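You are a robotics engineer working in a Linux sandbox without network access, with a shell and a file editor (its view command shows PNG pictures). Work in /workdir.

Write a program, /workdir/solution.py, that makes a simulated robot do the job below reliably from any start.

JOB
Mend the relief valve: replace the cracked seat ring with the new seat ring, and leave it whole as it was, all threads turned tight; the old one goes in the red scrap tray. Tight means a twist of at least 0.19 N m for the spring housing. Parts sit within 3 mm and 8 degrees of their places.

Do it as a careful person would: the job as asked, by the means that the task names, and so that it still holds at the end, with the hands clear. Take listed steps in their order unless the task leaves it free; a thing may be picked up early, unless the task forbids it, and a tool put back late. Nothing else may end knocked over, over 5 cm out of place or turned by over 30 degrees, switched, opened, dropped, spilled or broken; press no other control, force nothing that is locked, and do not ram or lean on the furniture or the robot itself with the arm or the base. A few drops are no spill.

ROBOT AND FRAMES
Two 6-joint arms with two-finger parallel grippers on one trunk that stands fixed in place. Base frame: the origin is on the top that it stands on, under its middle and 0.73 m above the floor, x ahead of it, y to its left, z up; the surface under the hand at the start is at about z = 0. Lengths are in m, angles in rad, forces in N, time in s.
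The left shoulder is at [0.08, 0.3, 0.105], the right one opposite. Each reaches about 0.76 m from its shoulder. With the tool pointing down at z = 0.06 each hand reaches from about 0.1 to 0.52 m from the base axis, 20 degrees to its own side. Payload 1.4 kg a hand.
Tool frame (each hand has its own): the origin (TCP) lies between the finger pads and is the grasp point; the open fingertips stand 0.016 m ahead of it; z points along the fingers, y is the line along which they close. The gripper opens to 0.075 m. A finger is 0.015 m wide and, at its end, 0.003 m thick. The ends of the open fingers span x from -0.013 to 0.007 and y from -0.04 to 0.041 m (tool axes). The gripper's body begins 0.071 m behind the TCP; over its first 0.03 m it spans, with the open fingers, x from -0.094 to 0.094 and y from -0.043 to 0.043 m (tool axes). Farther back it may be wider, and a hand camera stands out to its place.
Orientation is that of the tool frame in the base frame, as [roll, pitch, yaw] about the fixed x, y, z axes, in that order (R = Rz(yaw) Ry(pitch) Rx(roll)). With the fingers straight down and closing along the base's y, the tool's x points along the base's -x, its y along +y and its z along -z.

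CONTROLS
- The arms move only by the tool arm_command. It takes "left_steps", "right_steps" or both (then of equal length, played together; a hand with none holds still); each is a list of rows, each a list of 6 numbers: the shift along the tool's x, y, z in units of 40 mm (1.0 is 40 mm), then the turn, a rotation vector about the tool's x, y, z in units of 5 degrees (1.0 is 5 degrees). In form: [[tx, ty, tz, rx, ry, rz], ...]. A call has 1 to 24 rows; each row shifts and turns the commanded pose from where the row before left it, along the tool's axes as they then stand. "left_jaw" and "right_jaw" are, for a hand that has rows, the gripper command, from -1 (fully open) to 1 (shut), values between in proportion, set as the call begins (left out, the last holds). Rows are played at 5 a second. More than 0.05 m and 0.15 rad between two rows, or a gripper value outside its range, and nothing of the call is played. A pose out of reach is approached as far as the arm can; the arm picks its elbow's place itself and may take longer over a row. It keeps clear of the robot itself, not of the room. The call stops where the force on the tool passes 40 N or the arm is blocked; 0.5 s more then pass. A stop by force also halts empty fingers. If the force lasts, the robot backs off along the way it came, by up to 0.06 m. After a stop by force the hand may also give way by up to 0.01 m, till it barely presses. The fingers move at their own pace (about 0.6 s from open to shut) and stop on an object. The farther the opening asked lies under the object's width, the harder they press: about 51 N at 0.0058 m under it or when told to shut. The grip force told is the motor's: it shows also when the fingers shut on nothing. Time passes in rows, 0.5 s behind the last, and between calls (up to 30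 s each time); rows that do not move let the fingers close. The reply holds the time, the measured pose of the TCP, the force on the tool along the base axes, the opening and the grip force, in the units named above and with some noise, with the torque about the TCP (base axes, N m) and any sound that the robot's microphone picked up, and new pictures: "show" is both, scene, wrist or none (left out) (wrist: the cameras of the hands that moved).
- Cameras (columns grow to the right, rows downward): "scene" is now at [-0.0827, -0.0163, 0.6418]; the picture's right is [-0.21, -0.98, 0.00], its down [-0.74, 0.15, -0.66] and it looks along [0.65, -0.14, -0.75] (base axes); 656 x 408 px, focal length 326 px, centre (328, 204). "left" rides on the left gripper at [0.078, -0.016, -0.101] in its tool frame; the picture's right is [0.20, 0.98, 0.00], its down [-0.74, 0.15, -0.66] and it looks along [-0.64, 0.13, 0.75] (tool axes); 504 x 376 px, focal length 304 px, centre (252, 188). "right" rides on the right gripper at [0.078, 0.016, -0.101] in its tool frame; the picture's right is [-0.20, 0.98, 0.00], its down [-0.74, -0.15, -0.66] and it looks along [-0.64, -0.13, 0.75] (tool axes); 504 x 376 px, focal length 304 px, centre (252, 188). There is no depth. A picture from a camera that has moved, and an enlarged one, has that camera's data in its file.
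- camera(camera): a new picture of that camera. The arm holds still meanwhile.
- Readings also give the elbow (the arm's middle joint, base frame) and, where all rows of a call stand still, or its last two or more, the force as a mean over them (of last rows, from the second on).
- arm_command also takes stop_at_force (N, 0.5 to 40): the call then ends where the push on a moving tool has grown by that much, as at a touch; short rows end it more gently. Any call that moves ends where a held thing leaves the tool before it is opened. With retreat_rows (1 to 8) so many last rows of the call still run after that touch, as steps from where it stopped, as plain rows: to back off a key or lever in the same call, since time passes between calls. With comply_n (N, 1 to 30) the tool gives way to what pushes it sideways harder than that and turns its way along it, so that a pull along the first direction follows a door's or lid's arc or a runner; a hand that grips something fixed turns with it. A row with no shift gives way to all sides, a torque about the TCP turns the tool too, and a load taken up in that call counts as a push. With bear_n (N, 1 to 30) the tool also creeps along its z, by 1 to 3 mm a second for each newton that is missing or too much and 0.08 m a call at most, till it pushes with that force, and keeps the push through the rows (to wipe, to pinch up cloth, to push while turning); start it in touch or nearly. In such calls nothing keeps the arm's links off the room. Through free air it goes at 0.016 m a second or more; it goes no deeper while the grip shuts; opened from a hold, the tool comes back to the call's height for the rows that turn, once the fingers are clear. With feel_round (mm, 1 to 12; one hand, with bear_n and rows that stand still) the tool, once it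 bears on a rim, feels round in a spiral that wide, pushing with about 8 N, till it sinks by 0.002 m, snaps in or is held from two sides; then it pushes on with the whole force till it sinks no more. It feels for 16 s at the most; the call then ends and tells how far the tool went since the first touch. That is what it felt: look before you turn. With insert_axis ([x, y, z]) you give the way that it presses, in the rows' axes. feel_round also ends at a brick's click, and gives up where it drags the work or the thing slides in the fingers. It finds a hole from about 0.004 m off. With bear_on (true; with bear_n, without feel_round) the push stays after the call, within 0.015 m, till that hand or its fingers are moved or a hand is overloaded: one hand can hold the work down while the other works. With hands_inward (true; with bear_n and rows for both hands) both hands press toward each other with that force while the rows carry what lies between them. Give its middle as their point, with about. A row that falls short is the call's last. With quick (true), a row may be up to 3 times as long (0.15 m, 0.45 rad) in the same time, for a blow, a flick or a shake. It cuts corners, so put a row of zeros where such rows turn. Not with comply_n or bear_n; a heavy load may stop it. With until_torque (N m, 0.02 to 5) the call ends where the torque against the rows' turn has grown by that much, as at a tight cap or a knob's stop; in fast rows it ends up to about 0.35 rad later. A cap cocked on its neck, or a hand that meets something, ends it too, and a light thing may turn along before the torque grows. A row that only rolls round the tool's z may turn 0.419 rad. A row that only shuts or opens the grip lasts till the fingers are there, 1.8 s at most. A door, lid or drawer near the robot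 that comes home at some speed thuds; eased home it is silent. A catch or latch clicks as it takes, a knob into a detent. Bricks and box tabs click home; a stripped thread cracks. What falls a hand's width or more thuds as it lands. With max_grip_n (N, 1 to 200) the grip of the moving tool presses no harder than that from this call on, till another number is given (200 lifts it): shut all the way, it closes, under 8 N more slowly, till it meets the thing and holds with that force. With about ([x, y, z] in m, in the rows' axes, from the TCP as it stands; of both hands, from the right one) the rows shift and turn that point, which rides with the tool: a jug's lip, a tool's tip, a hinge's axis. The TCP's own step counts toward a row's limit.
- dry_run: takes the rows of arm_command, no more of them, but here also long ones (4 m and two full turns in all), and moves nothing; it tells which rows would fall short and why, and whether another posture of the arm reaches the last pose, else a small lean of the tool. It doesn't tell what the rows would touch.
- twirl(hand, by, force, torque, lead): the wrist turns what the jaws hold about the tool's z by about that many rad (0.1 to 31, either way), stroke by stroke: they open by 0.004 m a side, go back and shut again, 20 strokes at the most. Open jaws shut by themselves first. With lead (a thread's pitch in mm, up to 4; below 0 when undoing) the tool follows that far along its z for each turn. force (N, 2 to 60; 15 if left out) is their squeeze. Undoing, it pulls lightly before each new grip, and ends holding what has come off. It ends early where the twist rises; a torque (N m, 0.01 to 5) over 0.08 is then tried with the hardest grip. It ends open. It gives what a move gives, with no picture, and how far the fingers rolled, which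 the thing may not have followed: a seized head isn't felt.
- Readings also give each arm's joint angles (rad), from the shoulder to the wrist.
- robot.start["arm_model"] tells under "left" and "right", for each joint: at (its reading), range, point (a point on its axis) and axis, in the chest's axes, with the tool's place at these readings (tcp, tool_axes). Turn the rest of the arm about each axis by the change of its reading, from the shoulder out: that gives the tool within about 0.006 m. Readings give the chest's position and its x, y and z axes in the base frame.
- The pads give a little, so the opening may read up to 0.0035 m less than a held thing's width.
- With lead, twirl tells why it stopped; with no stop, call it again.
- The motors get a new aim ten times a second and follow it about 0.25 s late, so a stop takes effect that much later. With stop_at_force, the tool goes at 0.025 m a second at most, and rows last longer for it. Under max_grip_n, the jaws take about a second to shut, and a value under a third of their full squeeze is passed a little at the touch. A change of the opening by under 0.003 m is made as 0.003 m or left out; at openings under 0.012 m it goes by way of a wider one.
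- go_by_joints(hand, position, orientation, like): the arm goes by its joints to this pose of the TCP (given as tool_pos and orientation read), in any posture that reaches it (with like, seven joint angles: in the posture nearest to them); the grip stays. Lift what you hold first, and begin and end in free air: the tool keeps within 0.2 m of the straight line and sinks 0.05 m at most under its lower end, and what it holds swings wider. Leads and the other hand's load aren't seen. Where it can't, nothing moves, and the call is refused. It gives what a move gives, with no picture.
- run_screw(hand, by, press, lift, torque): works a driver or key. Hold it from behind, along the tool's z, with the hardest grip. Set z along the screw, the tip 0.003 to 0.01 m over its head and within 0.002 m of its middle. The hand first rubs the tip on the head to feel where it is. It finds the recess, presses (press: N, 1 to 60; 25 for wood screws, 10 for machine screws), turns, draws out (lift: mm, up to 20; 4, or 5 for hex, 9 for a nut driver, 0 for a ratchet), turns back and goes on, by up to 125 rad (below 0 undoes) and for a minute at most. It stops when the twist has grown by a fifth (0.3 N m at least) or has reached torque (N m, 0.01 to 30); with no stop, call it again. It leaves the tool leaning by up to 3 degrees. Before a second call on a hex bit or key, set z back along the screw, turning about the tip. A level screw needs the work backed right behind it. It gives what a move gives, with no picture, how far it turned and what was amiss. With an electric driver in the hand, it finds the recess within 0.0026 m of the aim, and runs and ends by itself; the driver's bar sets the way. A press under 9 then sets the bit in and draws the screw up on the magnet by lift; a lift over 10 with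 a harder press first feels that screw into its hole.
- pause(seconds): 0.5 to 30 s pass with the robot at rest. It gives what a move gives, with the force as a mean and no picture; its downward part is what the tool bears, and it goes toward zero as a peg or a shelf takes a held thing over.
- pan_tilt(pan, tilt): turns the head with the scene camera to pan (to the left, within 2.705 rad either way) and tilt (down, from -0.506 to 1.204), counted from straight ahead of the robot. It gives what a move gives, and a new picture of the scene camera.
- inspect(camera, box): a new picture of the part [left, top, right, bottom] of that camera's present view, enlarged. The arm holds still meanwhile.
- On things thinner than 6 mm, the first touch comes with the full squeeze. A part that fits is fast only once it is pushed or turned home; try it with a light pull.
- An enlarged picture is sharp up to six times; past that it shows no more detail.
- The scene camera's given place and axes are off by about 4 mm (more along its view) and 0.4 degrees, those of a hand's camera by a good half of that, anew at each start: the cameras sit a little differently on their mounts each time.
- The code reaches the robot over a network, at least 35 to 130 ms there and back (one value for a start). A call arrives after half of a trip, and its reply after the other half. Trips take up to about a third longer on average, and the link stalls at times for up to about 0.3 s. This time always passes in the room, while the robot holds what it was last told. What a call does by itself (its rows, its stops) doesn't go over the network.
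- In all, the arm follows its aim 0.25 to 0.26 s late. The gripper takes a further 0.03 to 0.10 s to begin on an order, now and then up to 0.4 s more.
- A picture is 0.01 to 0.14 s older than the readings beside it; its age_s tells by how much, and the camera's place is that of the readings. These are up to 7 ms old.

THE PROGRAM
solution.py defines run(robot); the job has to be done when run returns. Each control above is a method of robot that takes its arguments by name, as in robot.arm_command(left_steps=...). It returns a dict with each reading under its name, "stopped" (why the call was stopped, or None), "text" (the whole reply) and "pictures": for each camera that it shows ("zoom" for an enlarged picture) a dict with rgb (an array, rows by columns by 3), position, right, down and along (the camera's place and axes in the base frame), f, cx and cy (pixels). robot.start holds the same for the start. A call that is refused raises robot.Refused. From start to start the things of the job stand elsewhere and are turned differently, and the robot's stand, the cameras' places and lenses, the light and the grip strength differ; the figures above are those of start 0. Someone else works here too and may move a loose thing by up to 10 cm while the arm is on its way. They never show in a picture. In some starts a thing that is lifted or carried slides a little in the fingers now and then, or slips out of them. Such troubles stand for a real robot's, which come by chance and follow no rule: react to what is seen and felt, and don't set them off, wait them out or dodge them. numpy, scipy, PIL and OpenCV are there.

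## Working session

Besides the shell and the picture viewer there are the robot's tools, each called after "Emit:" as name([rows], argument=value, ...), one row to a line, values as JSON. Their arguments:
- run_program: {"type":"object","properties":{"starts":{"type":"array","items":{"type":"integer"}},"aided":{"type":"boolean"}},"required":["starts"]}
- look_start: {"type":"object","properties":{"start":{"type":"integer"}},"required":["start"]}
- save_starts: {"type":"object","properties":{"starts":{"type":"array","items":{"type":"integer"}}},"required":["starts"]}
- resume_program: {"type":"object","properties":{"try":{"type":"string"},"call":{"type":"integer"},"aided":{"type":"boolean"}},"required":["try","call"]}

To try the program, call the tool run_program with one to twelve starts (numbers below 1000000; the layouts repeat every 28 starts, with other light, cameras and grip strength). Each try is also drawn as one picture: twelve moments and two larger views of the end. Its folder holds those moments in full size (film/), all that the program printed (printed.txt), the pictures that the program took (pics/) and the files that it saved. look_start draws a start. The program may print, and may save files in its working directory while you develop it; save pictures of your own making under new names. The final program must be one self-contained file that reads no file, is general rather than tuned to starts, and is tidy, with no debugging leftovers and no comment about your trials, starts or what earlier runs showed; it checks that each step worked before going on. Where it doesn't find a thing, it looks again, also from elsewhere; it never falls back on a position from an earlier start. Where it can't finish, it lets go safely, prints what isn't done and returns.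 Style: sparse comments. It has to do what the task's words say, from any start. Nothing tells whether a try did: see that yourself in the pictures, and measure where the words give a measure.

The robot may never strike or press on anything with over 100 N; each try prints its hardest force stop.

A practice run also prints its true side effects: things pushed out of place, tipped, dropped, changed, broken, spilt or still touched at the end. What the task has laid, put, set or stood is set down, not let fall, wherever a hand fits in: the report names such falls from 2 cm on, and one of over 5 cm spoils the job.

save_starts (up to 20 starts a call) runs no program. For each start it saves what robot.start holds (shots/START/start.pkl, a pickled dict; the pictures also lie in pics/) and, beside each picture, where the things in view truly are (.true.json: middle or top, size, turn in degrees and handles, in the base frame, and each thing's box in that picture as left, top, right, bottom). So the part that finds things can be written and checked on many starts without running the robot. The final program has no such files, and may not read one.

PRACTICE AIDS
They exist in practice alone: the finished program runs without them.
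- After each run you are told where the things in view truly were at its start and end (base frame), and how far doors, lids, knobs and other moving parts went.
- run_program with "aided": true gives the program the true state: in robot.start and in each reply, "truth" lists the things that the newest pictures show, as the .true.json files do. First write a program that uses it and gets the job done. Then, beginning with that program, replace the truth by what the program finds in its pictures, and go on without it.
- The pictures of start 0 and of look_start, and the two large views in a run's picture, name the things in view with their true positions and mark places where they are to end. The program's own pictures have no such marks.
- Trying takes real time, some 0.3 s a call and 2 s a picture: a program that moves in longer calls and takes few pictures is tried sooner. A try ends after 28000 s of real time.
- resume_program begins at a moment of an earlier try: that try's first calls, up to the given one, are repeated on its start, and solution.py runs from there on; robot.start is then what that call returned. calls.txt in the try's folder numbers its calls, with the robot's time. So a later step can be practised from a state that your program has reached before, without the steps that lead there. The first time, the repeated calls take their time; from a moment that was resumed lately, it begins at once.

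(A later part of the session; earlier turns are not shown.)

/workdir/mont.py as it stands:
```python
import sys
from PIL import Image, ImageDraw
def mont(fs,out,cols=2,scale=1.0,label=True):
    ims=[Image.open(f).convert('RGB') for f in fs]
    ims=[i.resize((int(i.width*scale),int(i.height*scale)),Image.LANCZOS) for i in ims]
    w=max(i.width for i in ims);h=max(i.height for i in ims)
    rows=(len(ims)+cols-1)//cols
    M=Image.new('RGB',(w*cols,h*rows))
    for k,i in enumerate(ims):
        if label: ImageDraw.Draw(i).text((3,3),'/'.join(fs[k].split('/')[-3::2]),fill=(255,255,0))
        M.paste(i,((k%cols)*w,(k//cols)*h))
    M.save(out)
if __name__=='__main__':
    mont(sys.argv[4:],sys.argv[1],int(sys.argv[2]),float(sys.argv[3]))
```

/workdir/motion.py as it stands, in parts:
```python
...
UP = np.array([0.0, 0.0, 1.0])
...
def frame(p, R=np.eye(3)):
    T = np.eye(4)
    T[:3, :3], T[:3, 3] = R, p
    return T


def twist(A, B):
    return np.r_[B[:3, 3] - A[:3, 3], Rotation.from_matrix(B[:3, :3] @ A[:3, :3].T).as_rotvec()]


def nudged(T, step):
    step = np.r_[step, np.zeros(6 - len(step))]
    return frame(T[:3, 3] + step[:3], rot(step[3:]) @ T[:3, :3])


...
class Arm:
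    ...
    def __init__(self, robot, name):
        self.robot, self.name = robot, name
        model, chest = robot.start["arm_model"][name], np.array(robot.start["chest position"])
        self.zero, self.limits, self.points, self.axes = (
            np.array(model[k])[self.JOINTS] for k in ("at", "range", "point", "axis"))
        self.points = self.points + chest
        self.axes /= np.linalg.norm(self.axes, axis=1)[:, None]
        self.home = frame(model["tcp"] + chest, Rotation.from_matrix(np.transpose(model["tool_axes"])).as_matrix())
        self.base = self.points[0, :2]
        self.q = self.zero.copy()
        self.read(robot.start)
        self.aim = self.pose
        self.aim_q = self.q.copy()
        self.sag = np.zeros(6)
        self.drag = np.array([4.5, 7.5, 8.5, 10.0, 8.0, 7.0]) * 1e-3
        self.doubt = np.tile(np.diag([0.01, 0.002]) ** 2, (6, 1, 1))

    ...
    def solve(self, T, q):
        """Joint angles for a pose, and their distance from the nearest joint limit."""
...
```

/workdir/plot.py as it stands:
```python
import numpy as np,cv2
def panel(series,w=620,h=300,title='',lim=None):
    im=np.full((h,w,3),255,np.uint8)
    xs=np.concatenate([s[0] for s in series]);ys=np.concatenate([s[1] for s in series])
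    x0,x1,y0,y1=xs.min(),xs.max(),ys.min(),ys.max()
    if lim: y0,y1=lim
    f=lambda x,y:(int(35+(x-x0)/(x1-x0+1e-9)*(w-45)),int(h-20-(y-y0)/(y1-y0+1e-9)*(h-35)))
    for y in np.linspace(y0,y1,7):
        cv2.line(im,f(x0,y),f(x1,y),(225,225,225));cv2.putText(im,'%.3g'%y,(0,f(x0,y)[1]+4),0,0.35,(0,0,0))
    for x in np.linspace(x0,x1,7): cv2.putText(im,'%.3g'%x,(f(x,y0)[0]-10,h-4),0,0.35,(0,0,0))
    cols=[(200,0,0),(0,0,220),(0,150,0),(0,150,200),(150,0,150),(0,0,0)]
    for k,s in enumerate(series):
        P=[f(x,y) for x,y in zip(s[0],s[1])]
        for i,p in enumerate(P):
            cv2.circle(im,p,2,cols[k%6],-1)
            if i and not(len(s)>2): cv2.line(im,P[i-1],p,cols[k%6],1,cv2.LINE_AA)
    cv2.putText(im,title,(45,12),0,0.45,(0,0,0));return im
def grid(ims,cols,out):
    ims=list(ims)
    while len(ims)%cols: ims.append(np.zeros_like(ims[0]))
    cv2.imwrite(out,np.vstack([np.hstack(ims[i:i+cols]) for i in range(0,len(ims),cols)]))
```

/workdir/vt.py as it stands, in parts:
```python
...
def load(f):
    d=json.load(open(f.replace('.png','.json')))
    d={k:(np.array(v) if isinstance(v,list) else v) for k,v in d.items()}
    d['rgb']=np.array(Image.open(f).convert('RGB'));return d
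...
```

```bash
cd /workdir && cat runs/015_start2/log.txt
```

```text
pause aim [0. 0. 0.] pose [-0.4  0.5 -0.7 -0.9 17.2  4.7] q [ -3.6  12.5 -11.5  14.6 -10.9  -4.7]
pause aim [0. 0. 0.] pose [-0.4  0.5 -0.8 -0.9 17.2  4.7] q [ -3.6  12.5 -11.5  14.6 -10.9  -4.7]
pause aim [0. 0. 0.] pose [-0.5  0.4 -0.8 -0.9 17.2  4.7] q [ -3.6  12.5  -9.5  14.6 -10.9  -4.7]
pause aim [0. 0. 0.] pose [-0.5  0.4 -0.8 -0.9 17.2  4.7] q [ -3.6  12.5  -9.5  12.6 -10.9  -4.7]
pause aim [0. 0. 0.] pose [-0.5  0.4 -0.9 -0.9 17.2  4.7] q [ -3.6  12.5  -9.5  12.6 -10.9  -4.7]
zero aim [0. 0. 0.] pose [-0.6  0.4 -0.9 -0.9 17.2  4.7] q [ -3.6  12.5  -9.5  12.6 -10.9  -4.7]
zero aim [0. 0. 0.] pose [-0.6  0.4 -0.9 -0.9 17.2  4.7] q [ -3.6  12.5  -9.5  12.6 -10.9  -4.7]
zero aim [0. 0. 0.] pose [-0.6  0.4 -0.9 -1.4 18.   4.7] q [ -3.6  12.5  -9.5  12.6 -10.9  -4.7]
zero aim [0. 0. 0.] pose [-0.6  0.4 -1.  -1.4 18.   4.7] q [ -3.6  12.5  -9.5  12.6 -10.9  -4.7]
zero aim [0. 0. 0.] pose [-0.7  0.4 -1.  -1.4 18.   4.7] q [ -3.6  12.5  -9.5  12.6 -10.9  -4.7]
zero aim [0. 0. 0.] pose [-0.7  0.4 -1.  -1.4 18.   4.7] q [ -3.6  12.5  -9.5  12.6 -10.9  -4.7]
zero aim [0. 0. 0.] pose [-0.7  0.4 -1.  -1.4 18.   4.7] q [ -3.6  12.5  -9.5  12.6 -10.9  -4.7]
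zero aim [0. 0. 0.] pose [-0.7  0.4 -1.  -1.4 18.   4.7] q [ -3.6  12.5  -9.5  12.6 -10.9  -4.7]
tiny aim [0.1 0.  0. ] pose [-0.8  0.4 -1.1 -1.4 18.   4.7] q [ -3.6  12.5  -9.5  12.6 -10.9  -4.7]
tiny aim [0.2 0.  0. ] pose [-0.8  0.4 -1.1 -1.4 18.   4.7] q [ -3.6  12.5  -8.5  12.6 -10.9  -4.7]
tiny aim [0.3 0.  0. ] pose [-0.8  0.4 -1.1 -1.4 18.   4.7] q [ -3.6  12.5  -8.5  12.6 -10.9  -4.7]
tiny aim [0.4 0.  0. ] pose [-0.8  0.4 -1.1 -1.4 18.   4.7] q [ -3.6  12.5  -8.5  12.6 -10.9  -4.7]
tiny aim [0.5 0.  0. ] pose [-0.8  0.3 -1.1 -1.4 18.   4.7] q [ -3.6  12.5  -8.5  12.6 -10.9  -4.7]
tiny aim [0.6 0.  0. ] pose [-0.9  0.1 -1.1 -1.4 18.   4.7] q [ -3.6  12.5  -8.5  12.6 -10.9  -4.7]
tiny aim [0.7 0.  0. ] pose [-0.9  0.1 -1.1 -1.4 18.   4.7] q [-3.6 12.5 -8.5 12.6 -8.9 -4.7]
tiny aim [0.8 0.  0. ] pose [-0.9  0.1 -1.1 -1.4 18.   4.7] q [-3.6 12.5 -8.5 12.6 -8.9 -4.7]
tiny aim [0.9 0.  0. ] pose [-0.8 -0.  -1.1 -1.4 18.   4.7] q [ -3.6  12.5  -8.5  12.6 -10.9  -4.7]
tiny aim [1. 0. 0.] pose [-0.9  0.2 -1.1 -1.4 18.   4.7] q [-3.6 12.5 -8.5 12.6 -8.9 -4.7]
tiny aim [1.1 0.  0. ] pose [-0.9  0.2 -1.1 -1.4 18.   4.7] q [-3.6 12.5 -8.5 12.6 -8.9 -4.7]
tiny aim [1.2 0.  0. ] pose [-0.9  0.2 -1.1 -1.4 18.   4.7] q [-3.6 12.5 -8.5 12.6 -8.9 -4.7]
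x+ aim [2.2 0.  0. ] pose [-0.5 -0.  -1.1 -0.9 17.2  2.7] q [-3.6 12.5 -8.5 12.6 -8.9 -4.7]
x+ aim [3.2 0.  0. ] pose [-0.2  0.4 -0.9  0.4 16.8  4.1] q [ -4.6  12.5  -8.5  11.6 -12.9  -4.7]
x+ aim [4.2 0.  0. ] pose [ 0.2 -0.5 -1.3 -0.9 17.2  1.7] q [ -6.6  12.5  -8.5  11.6 -10.9  -4.7]
x+ aim [5.2 0.  0. ] pose [ 0.4 -0.4 -1.3  0.2 15.5  1.7] q [ -6.6  12.5  -8.5  11.6 -10.9  -4.7]
x+ aim [6.2 0.  0. ] pose [ 0.6 -0.5 -1.2  0.2 15.5  1.7] q [ -8.6  12.5  -9.5  11.6 -10.9  -4.7]
x+ aim [7.2 0.  0. ] pose [ 1.4 -0.7 -1.3  0.2 15.5 -0.3] q [-10.6  14.5  -9.5   9.6 -10.9  -6.7]
x+ aim [8.2 0.  0. ] pose [ 3.  -0.9 -0.6 -0.9 13.6 -1. ] q [-13.6  17.5 -15.5   9.6 -10.9  -8.7]
x+ aim [9.2 0.  0. ] pose [ 3.8 -1.3 -1.1 -1.4 14.5 -1. ] q [-17.6  20.5 -16.5   9.6 -10.9 -11.7]
x+ aim [10.2  0.   0. ] pose [ 3.8 -1.4 -1.1 -1.4 14.5 -1. ] q [-17.6  20.5 -16.5   9.6 -10.9 -11.7]
x+ aim [11.2  0.   0. ] pose [ 4.7 -1.3 -1.4 -2.5 16.2 -1. ] q [-17.6  24.5 -18.5   9.6 -10.9 -11.7]
x+ aim [12.2  0.   0. ] pose [ 5.7 -0.6 -0.9 -0.9 13.6 -1. ] q [-17.6  27.5 -23.5   9.6 -10.9 -11.7]
x+ aim [13.2  0.   0. ] pose [ 7.8 -1.6 -0.4 -1.4 10.9 -1.6] q [-22.6  31.5 -28.5   9.6 -10.9 -17.7]
x+ aim [14.2  0.   0. ] pose [ 8.3 -1.3 -0.9 -1.9 11.8 -1.6] q [-22.6  34.5 -30.5   9.6 -10.9 -17.7]
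x+ aim [15.2  0.   0. ] pose [ 9.1 -1.3 -1.1 -5.1 13.3 -2.3] q [-24.6  38.5 -32.5   7.6 -10.9 -18.7]
x+ aim [16.2  0.   0. ] pose [10.8 -0.8 -1.  -5.1 13.3 -2.3] q [-25.6  43.5 -37.5   7.6 -10.9 -20.7]
x+ aim [17.2  0.   0. ] pose [12.4 -0.3 -0.7 -4.  11.6 -2.3] q [-27.6  48.5 -44.5   7.6 -10.9 -22.7]
x+hold aim [18.2  0.   0. ] pose [13.5 -1.2 -0.6 -4.8 11.1 -2.7] q [-29.6  50.5 -46.5   7.6 -10.9 -25.7]
x+hold aim [19.2  0.   0. ] pose [13.8 -1.4 -0.8 -5.9 12.8 -2.7] q [-31.6  52.5 -46.5   7.6 -10.9 -25.7]
x+hold aim [20.2  0.   0. ] pose [15.2 -1.6 -1.  -5.9 12.8 -2.7] q [-34.6  55.5 -49.5   7.6 -10.9 -29.7]
x+hold aim [21.2  0.   0. ] pose [15.3 -1.6 -1.  -5.9 12.8 -2.7] q [-34.6  57.5 -49.5   7.6 -10.9 -29.7]
x+hold aim [22.2  0.   0. ] pose [16.9 -1.8 -0.3 -6.4 10.1 -3.4] q [-38.6  61.5 -56.5   7.6 -10.9 -31.7]
x+hold aim [23.2  0.   0. ] pose [17.6 -1.7 -0.6 -6.4 10.1 -3.4] q [-38.6  64.5 -58.5   7.6 -10.9 -31.7]
x+hold aim [24.2  0.   0. ] pose [18.3 -2.  -0.9 -7.  11.  -3.4] q [-39.6  66.5 -60.5   7.6 -10.9 -34.7]
x+hold aim [25.2  0.   0. ] pose [19.5 -2.1 -1.4 -8.8 12.2 -5.7] q [-41.6  71.5 -63.5   7.6 -10.9 -34.7]
x+hold aim [26.2  0.   0. ] pose [21.5 -1.7 -0.4 -8.   9.2 -6.1] q [-43.6  76.5 -70.5   7.6 -10.9 -36.7]
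x+hold aim [27.2  0.   0. ] pose [22.  -1.4 -0.7 -8.5 10.  -6.1] q [-43.6  78.5 -72.5   7.6 -10.9 -36.7]
x+hold aim [28.2  0.   0. ] pose [ 23.   -2.3  -1.  -10.4  11.2  -6.4] q [-46.6  80.5 -74.5   7.6 -10.9 -39.7]
x+hold aim [29.2  0.   0. ] pose [25.  -2.4  0.1 -9.6  8.1 -4.8] q [-50.6  85.5 -83.5   7.6 -12.9 -43.7]
pause aim [29.2  0.   0. ] pose [25.2 -2.4  0.2 -9.6  8.1 -4.8] q [-50.6  87.5 -83.5   7.6 -12.9 -43.7]
pause aim [29.2  0.   0. ] pose [25.3 -2.4  0.3 -7.7  7.  -4.4] q [-50.6  87.5 -83.5   7.6 -12.9 -43.7]
pause aim [29.2  0.   0. ] pose [25.5 -2.4  0.4 -7.7  7.  -4.4] q [-50.6  87.5 -84.5   7.6 -12.9 -43.7]
```

```bash
cd /workdir && python - <<'E'
import pickle,numpy as np,cv2
ims=[]
for s in (0,2,3):
    V,am,log=pickle.load(open(f'runs/012_start{s}/log.pkl','rb'))
    L=[l for l in log if l[1]<100]
    for l in L[::(4 if s!=3 else 2)][:4]:
        im=l[4]['rgb'][:,:,::-1].copy();cv2.putText(im,f'{s} {l[0]} {l[1]}',(3,12),0,.4,(0,255,255));ims.append(im)
from plot import grid
grid(ims,4,'tmp/m.png')
E
```

```text
(no output)
```

View /workdir/tmp/m.png

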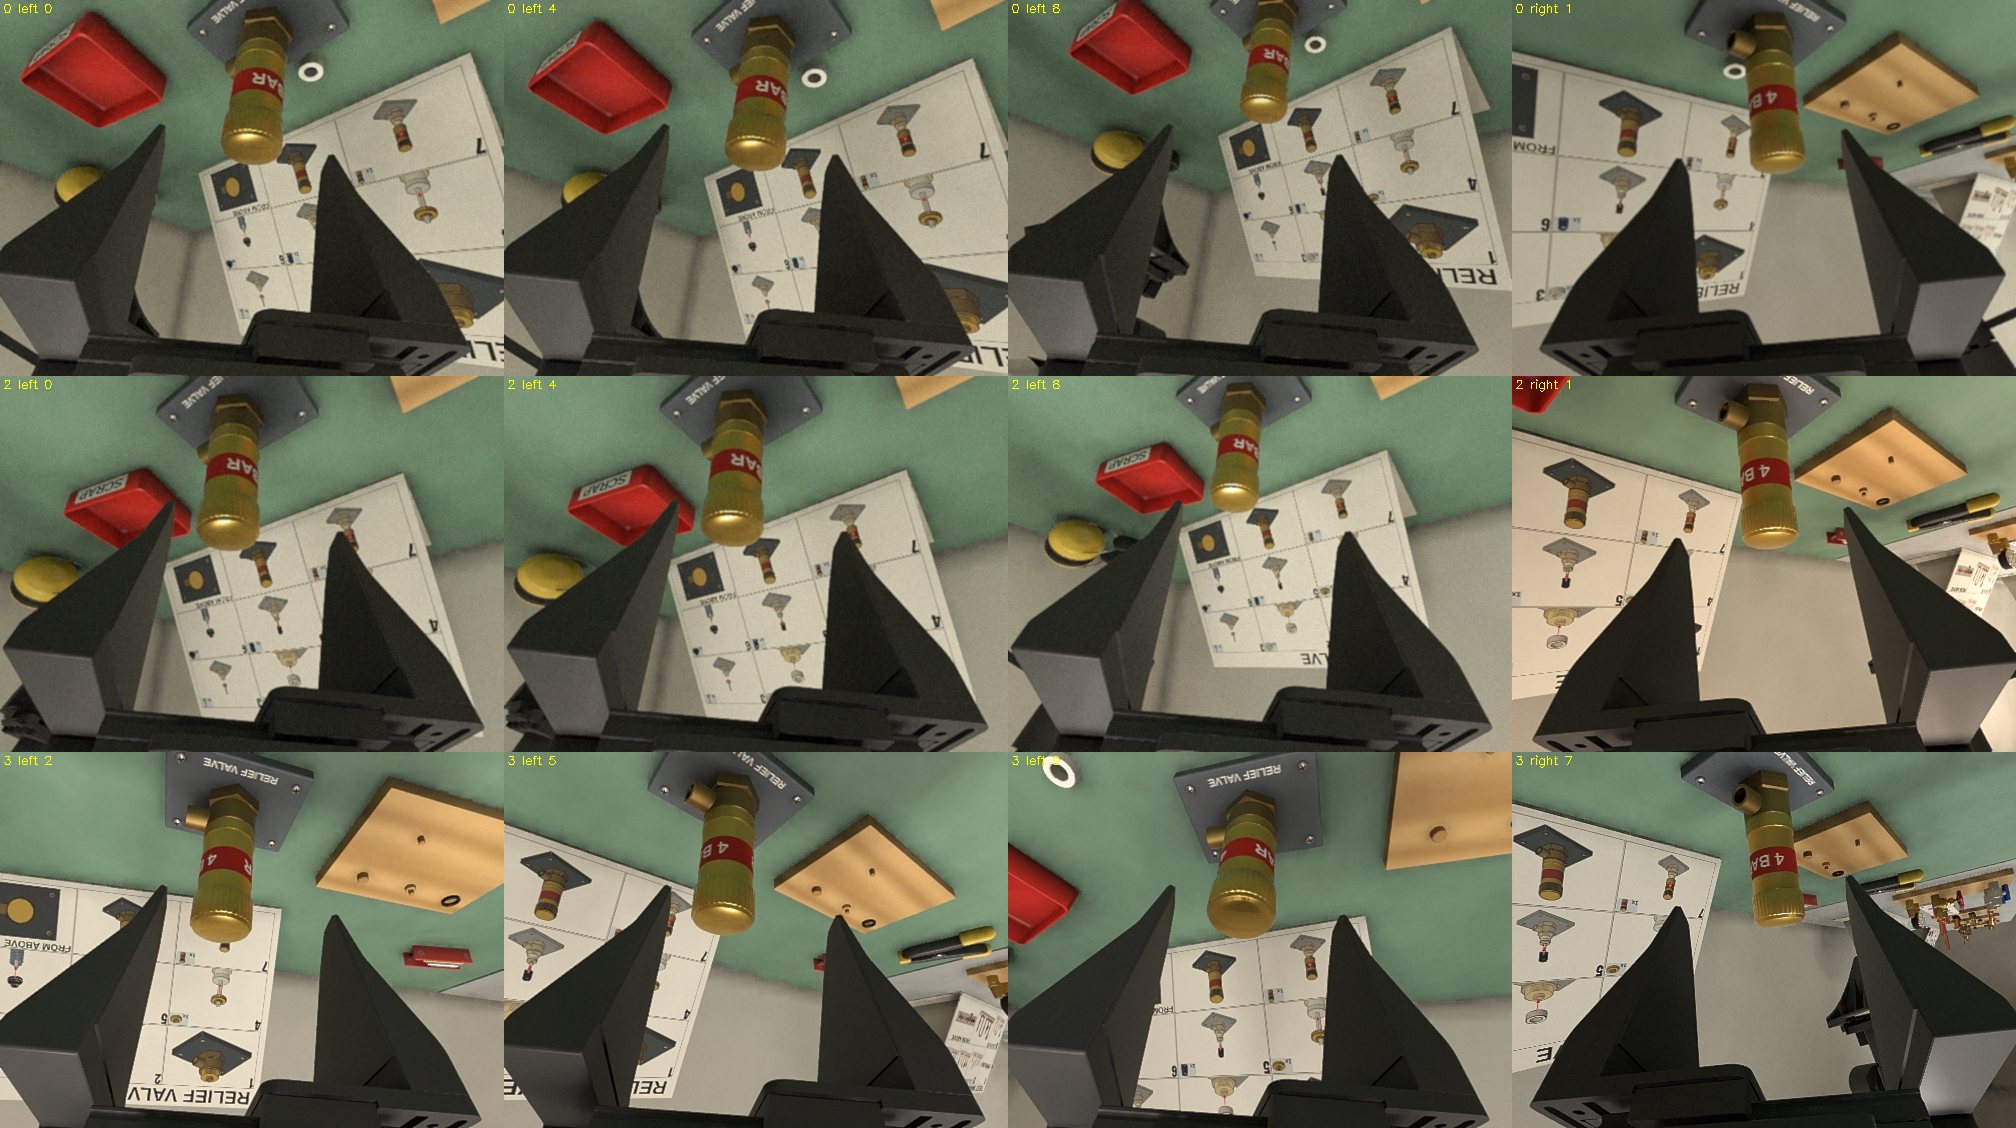

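```bash
cd /workdir && python mont.py tmp/m.png 4 1.0 $(ls runs/007_start1/pics/*zoom.png | head -4) $(ls runs/009_start1/pics/*zoom.png | head -12)
```

```text
(no output)
```

View /workdir/tmp/m.png

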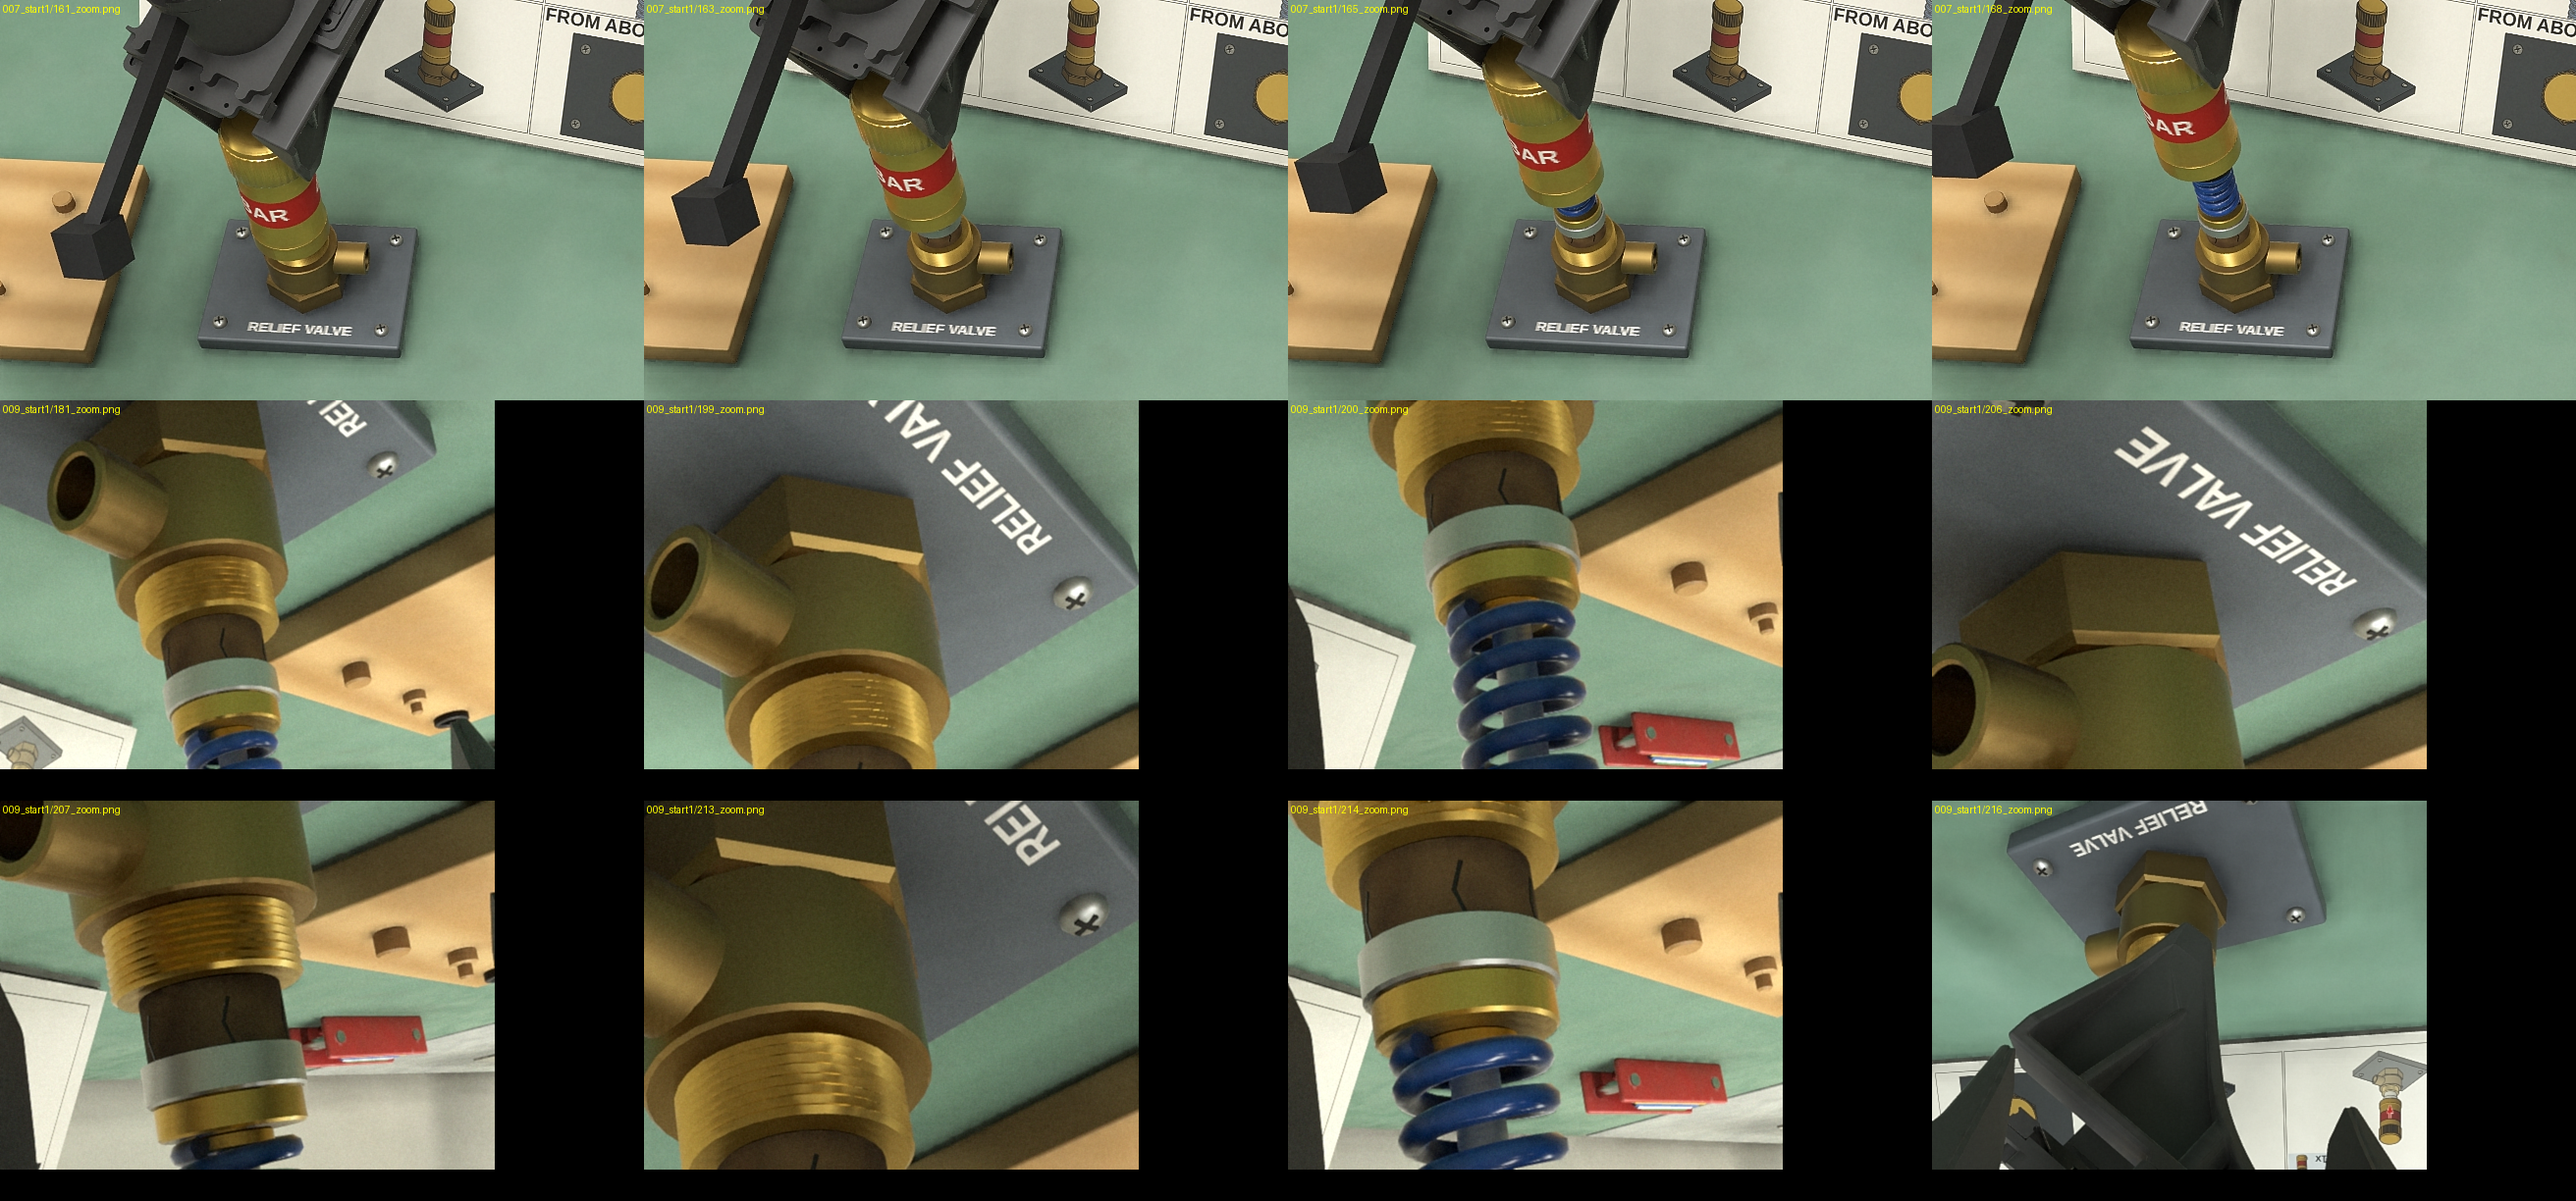

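```bash
cd /workdir && cat > vision.py <<'E'
from motion import *
from scipy.ndimage import gaussian_filter

ANY, MAT, BRASS, RED, WHITE, DARK, BLUE = range(7)
CUES = np.array([[0, 0, 0], [-1, 1, 0], [0.3, 0.3, -0.7], [0.8, -0.8, 0], [0, 0, 0.6],
                 [-0.2, -0.2, -0.2], [-0.7, 0, 0.7]], np.float32)


def apply(T, points):
    return points @ T[:3, :3].T + T[:3, 3]


class View:
    def __init__(self, picture):
        axes = np.column_stack([picture[k] for k in ("right", "down", "along")])
        self.pose = frame(picture["position"], Rotation.from_matrix(axes).as_matrix())
        self.eye = self.pose[:3, 3]
        self.f, self.centre = picture["f"], np.array([picture["cx"], picture["cy"]]) - 0.5
        self.rgb = np.asarray(picture["rgb"], np.float32)
        self.size = np.array(self.rgb.shape[1::-1])

    def project(self, points):
        local = (points - self.eye) @ self.pose[:3, :3]
        return self.centre + self.f * local[..., :2] / np.maximum(local[..., 2:], 1e-3)

    def hit(self, pixels, z):
        xy = (np.asarray(pixels, float) - self.centre) / self.f
        rays = np.concatenate([xy, np.ones_like(xy[..., :1])], -1) @ self.pose[:3, :3].T
        return self.eye + rays * (z - self.eye[2]) / np.minimum(rays[..., 2:], -1e-3)

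    def shows(self, pixels, margin=2):
        return ((pixels >= margin) & (pixels <= self.size - 1 - margin)).all(-1)


def hidden(points, eye, solids):
    """Which points a stack of coaxial cylinders (radius, low, high) hides from the eye."""
    out = np.zeros(len(points), bool)
    ray = eye - points
    for radius, low, high in solids:
        ends = (np.array([low + 2e-4, high - 2e-4]) - points[:, 2:]) / (ray[:, 2:] + 1e-9)
        first, last = np.clip(ends.min(1), 0, 1), np.clip(ends.max(1), 0, 1)
        nearest = np.clip(-(points[:, :2] * ray[:, :2]).sum(1) / (ray[:, :2] ** 2).sum(1), first, last)
        gap = np.linalg.norm(points[:, :2] + nearest[:, None] * ray[:, :2], axis=1)
        out |= (last > first) & (gap < radius - 2e-4)
    return out


class Shape:
    """A turned part as seen: its edges as points, tangents, inward directions and colour cues."""

    def __init__(self, solids=(), walls=(), rims=(), lines=None):
        self.solids, self.walls, self.rims, self.lines = list(solids), list(walls), list(rims), lines

    def topped(self, other, z):
        return Shape(self.solids + [(r, a + z, b + z) for r, a, b in other.solids],
                     self.walls + [(r, a + z, b + z, cue) for r, a, b, cue in other.walls],
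                     self.rims + [(r, a + z, *rest) for r, a, *rest in other.rims], self.lines)

    def edges(self, eye):
        parts = list(self.lines(eye)) if self.lines else []
        facing, distance = np.arctan2(eye[1], eye[0]), np.hypot(*eye[:2])
        for radius, low, high, cue in self.walls:
            for side in (-1, 1):
                angle = facing + side * np.arccos(min(radius / distance, 1.0))
                out = np.array([np.cos(angle), np.sin(angle), 0])
                heights = np.linspace(low, high, int((high - low) / 0.0015) + 3)[1:-1, None]
                parts.append((radius * out + heights * UP, UP, -out, cue))
        for radius, z, inward, span, cue in self.rims:
            angles = facing + np.radians(np.linspace(*span, int(radius * (span[1] - span[0]) / 0.09) + 2))
            out = np.column_stack([np.cos(angles), np.sin(angles), 0 * angles])
            parts.append((radius * out + z * UP, np.cross(UP, out), inward[0] * out + inward[1] * UP, cue))
        points, tangents, inward = (np.vstack([np.broadcast_to(p[k], p[0].shape) for p in parts]) for k in range(3))
        cues = np.concatenate([np.full(len(p[0]), p[3]) for p in parts])
        self.tags = np.concatenate([np.full(len(p[0]), i) for i, p in enumerate(parts)])
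        seen = ~hidden(points, eye, self.solids)
        self.tags = self.tags[seen]
        return points[seen], tangents[seen], inward[seen], cues[seen]


def plate_outline(eye):
    half, bevel = np.array([0.045, 0.06, 0.006]) - PLATE_BEVEL, PLATE_BEVEL
    for axis in (0, 1):
        for side in (-1, 1):
            out, along = side * np.eye(3)[axis], np.eye(3)[1 - axis]
            near = eye @ out > half[axis] + bevel
            core = half[axis] * out + (0.006 + (-1 if near else 1) * half[2]) * UP
            normal = np.cross(along, eye - core)
            normal *= np.sign(normal @ (out - UP if near else out + UP)) / np.linalg.norm(normal)
            spots = np.linspace(-1, 1, 40)[:, None] * (half[1 - axis] - 0.003)
            yield core + bevel * normal + spots * along, along, normal, MAT


PLATE_BEVEL = 0.002
NEAR, ALL, FAR = (-75, 75), (-178, 178), (95, 265)
IN, OUT, ABOVE, BELOW = (-1, 0), (1, 0), (0, 1), (0, -1)


class Outline:
    """The edges of a shape at a pose, as one view should show them."""

    def __init__(self, view, shape, pose, blockers=()):
        inverse = np.linalg.inv(pose)
        points, tangents, inward, cues = shape.edges(apply(inverse, view.eye))
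        points, tangents, inward = apply(pose, points), tangents @ pose[:3, :3].T, inward @ pose[:3, :3].T
        pixels = view.project(points)
        keep = view.shows(pixels)
        for blocker in blockers:
            keep &= ~blocker(points, view.eye)
        points, tangents, inward, self.cues, self.pixels = (a[keep] for a in (points, tangents, inward, cues, pixels))
        self.tags = shape.tags[keep]
        slopes = np.stack([view.project(points + 1e-5 * e) - self.pixels for e in np.eye(3)], -1) / 1e-5
        along = np.einsum("nij,nj->ni", slopes, tangents)
        self.along = along / (np.linalg.norm(along, axis=1, keepdims=True) + 1e-9)
        across = self.along[:, ::-1] * [1, -1]
        self.across = across * np.where(np.einsum("ni,nij,nj->n", across, slopes, inward) < 0, -1, 1)[:, None]
        lever = points - pose[:3, 3]
        self.shift, self.slide = (np.hstack([g, np.cross(lever, g)]) for g in (
            np.einsum("ni,nij->nj", d, slopes) for d in (self.across, self.along)))
        self.view = view

    def response(self, cell, reach, width):
        """Edge strength on a small grid round each point; the first axis runs across the edge."""
        rgb = cv2.GaussianBlur(self.view.rgb, (0, 0), max(0.6 * cell, 0.7))
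        a, b = np.arange(-reach - 1, reach + 2) * cell, np.arange(-width, width + 1) * cell
        at = (self.pixels[:, None, None] + a[:, None, None] * self.across[:, None, None]
              + b[:, None] * self.along[:, None, None]).astype(np.float32)
        flat = at.reshape(len(at), -1, 2)
        patch = cv2.remap(rgb, flat, None, cv2.INTER_LINEAR, borderMode=cv2.BORDER_REPLICATE).reshape(*at.shape[:3], 3)
        step = (patch[:, 2:] - patch[:, :-2]) * (110 / self.view.rgb.mean())
        signed = np.maximum(np.einsum("nabc,nc->nab", step, CUES[self.cues]), 0)
        return np.where((self.cues == ANY)[:, None, None], 0.4 * np.linalg.norm(step, axis=-1), signed)


def search(view, shape, pose, spread, blockers=()):
    """Rough pose, from random trials within the spread (a matrix of twists, one a column)."""
    rng = np.random.default_rng(0)
    for scale in (1.0, 0.35):
        outline = Outline(view, shape, pose, blockers)
        if len(outline.cues) < 12:
            break
        shift, slide = outline.shift @ spread * scale, outline.slide @ spread * scale
        cell = max(np.median(np.sqrt((shift ** 2 + slide ** 2).sum(1))) * 2.4 / 22, 0.8)
        strength = outline.response(cell, 22, 22)
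        strength = strength / (strength + 12) * np.where(outline.cues == ANY, 0.4, 1.0)[:, None, None]
        index = np.arange(len(shift))[:, None]
        trials = rng.normal(size=(spread.shape[1], 4000))
        for blur, jitter in ((1.6, 0.25), (1.2, 0.15), (0.8, 0.08), (0.5, 0.04), (0.5, 0)):
            field = gaussian_filter(strength, (0, blur, 0))
            a, b = (np.clip(np.rint(g @ trials / cell).astype(int) + 22, 0, 44) for g in (shift, slide))
            score = field[index, a, b].mean(0) - 0.003 * (trials ** 2).sum(0)
            best = trials[:, np.argsort(-score)[:40]]
            trials = np.hstack([best, np.repeat(best, 40, 1) + jitter * rng.normal(size=(len(best), 1600))])
        pose = nudged(pose, spread @ best[:, 0] * scale)
    return pose


def refine(views, shape, pose, prior, spread, blockers=()):
    """Pose fitted to the nearest edges, and the share of the outline that lies on one."""
    unspread = np.linalg.pinv(spread)
    for widths in ((2.5, 1.8), (1.5, 1.0), (1.0, 0.8, 0.8)):
        outlines = [o for o in (Outline(v, shape, pose, blockers) for v in views) if len(o.cues)]
        if sum(len(o.cues) for o in outlines) < 12:
            return pose, 0.0
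        strength = np.vstack([o.response(1.0, 8, 1).mean(2) for o in outlines])
        shift = np.vstack([o.shift for o in outlines]) @ spread
        before, peak, after = strength[:, :-2], strength[:, 1:-1], strength[:, 2:]
        spots = np.arange(-7, 8) + np.clip(0.5 * (after - before) / np.maximum(2 * peak - before - after, 1e-6), -0.5, 0.5)
        worth = (peak > before) * (peak >= after) * peak ** 2 / (peak ** 2 + 25)
        strayed = unspread @ twist(prior, pose)
        step = np.zeros(spread.shape[1])
        for width in widths:
            for _ in range(3):
                pull = worth * np.exp(-0.5 * ((spots - (shift @ step)[:, None]) / width) ** 2)
                weight = pull.sum(1) / (pull.sum(1) + 0.15)
                goal = (pull * spots).sum(1) / (pull.sum(1) + 1e-9)
                pulled = shift.T * weight / 2.0 ** 2
                step = np.linalg.solve(pulled @ shift + np.eye(len(step)), pulled @ goal - strayed)
        pose = nudged(pose, spread @ step)
    refine.last = outlines, weight, goal - shift @ step, pull.sum(1)
    return pose, float((pull.sum(1) > 0.2).mean())


def loose(shift, tilt=0.0, turn=0.0):
    sizes = np.r_[np.broadcast_to(shift, 3), tilt, tilt, turn]
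    return np.diag(sizes)[:, sizes > 0]


def fit(views, shape, pose, spread, blockers=()):
    return refine(views, shape, search(views[0], shape, pose, spread, blockers), pose, spread, blockers)


BODY = Shape(solids=[(0.0205, 0.012, 0.050), (0.0168, 0.050, 0.062)],
             walls=[(0.0205, 0.040, 0.049, BRASS)], lines=plate_outline)
HOUSING = Shape(solids=[(0.0205, 0, 0.068), (0.0222, 0.068, 0.091)],
                walls=[(0.020, 0.012, 0.028, BRASS), (0.020, 0.028, 0.048, RED), (0.020, 0.048, 0.066, BRASS), (0.0222, 0.070, 0.088, BRASS)],
                rims=[(0.020, 0.028, ABOVE, NEAR, RED), (0.020, 0.048, BELOW, NEAR, RED)])
CLOSED = BODY.topped(HOUSING, 0.05)
E
cat > vd.py <<'E'
import json,pickle,glob,time
from vision import *
import vision
from plot import grid
from PIL import Image
np.set_printoptions(precision=2,suppress=True,linewidth=170)
def loadv(f):
    d=json.load(open(f.replace('.png','.json')));d['rgb']=np.array(Image.open(f).convert('RGB'));return View(d)
def draw(v,items,s=2,txt='',crop=None):
    im=cv2.resize(v.rgb.astype(np.uint8)[:,:,::-1],None,fx=s,fy=s,interpolation=cv2.INTER_CUBIC)
    for k,it in enumerate(items):
        o=Outline(v,*it)
        for p in o.pixels: cv2.circle(im,tuple(np.rint(((p+0.5)*s-0.5)*16).astype(int)),12,[(255,0,255),(255,255,0),(0,255,0)][k%3],-1,cv2.LINE_AA,4)
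    if crop is not None: im=im[crop[1]*s:crop[3]*s,crop[0]*s:crop[2]*s].copy()
    cv2.putText(im,txt,(3,14),0,.5,(0,255,255));return im
E
python - <<'E'
from vd import *
ims=[]
for s in (1,3,0):
    V,am,log=pickle.load(open(f'runs/012_start{s}/log.pkl','rb'))
    for l in [l for l in log if l[1]<100][:8:2]:
        v=View(l[4]);T0=frame([V[0],V[1],0]);t=time.time()
        T,sup=fit([v],CLOSED,T0,loose(0.012,0.04,0.04))
        print(s,l[0],l[1],twist(T0,T)*1e3,sup,time.time()-t)
        ims.append(draw(v,[(CLOSED,T)],3,f'{s} {l[0]} {l[1]} {sup:.2f}',(140,0,350,210)))
grid(ims,4,'tmp/m.png')
E
```

```text
1 left 2 [  1.71  -2.04   3.46 -25.22 -12.59  38.97] 0.9007633587786259 0.15073275566101074
1 left 5 [  3.52  -3.94   3.21 -19.82 -24.42  32.62] 1.0 0.4244098663330078
1 left 9 [-0.1   0.18  2.74 -7.92 -4.84 36.99] 0.9296875 0.41817140579223633
1 right 7 [ 11.25 -16.3   -9.54 -47.49 -15.1  -11.51] 0.9619047619047619 0.27959179878234863
3 left 2 [ 12.09 -15.33  15.58 -37.33 -53.73   1.69] 0.922077922077922 0.344454288482666
3 left 5 [ 12.14 -17.66  12.25 -43.39 -61.05   1.77] 1.0 0.3396756649017334
3 left 9 [ 15.21  -8.13  10.19  -9.16 -64.09   0.33] 0.950920245398773 0.5603680610656738
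3 right 7 [ -1.87   0.93   4.81  13.49  23.3  -20.42] 0.9411764705882353 0.25516343116760254
0 left 0 [ 6.47 11.78 -5.37 27.58 -4.75 52.17] 0.8938053097345132 0.4166855812072754
0 left 2 [10.1  10.85  0.32 24.48  4.17 36.  ] 0.8686131386861314 0.4431483745574951
0 left 4 [ 7.07 12.74 -5.24 29.33 -2.08 51.97] 0.8770491803278688 0.40546226501464844
0 left 6 [-1.32 17.31 -8.   28.78 16.28 31.97] 0.8529411764705882 0.4631025791168213
```

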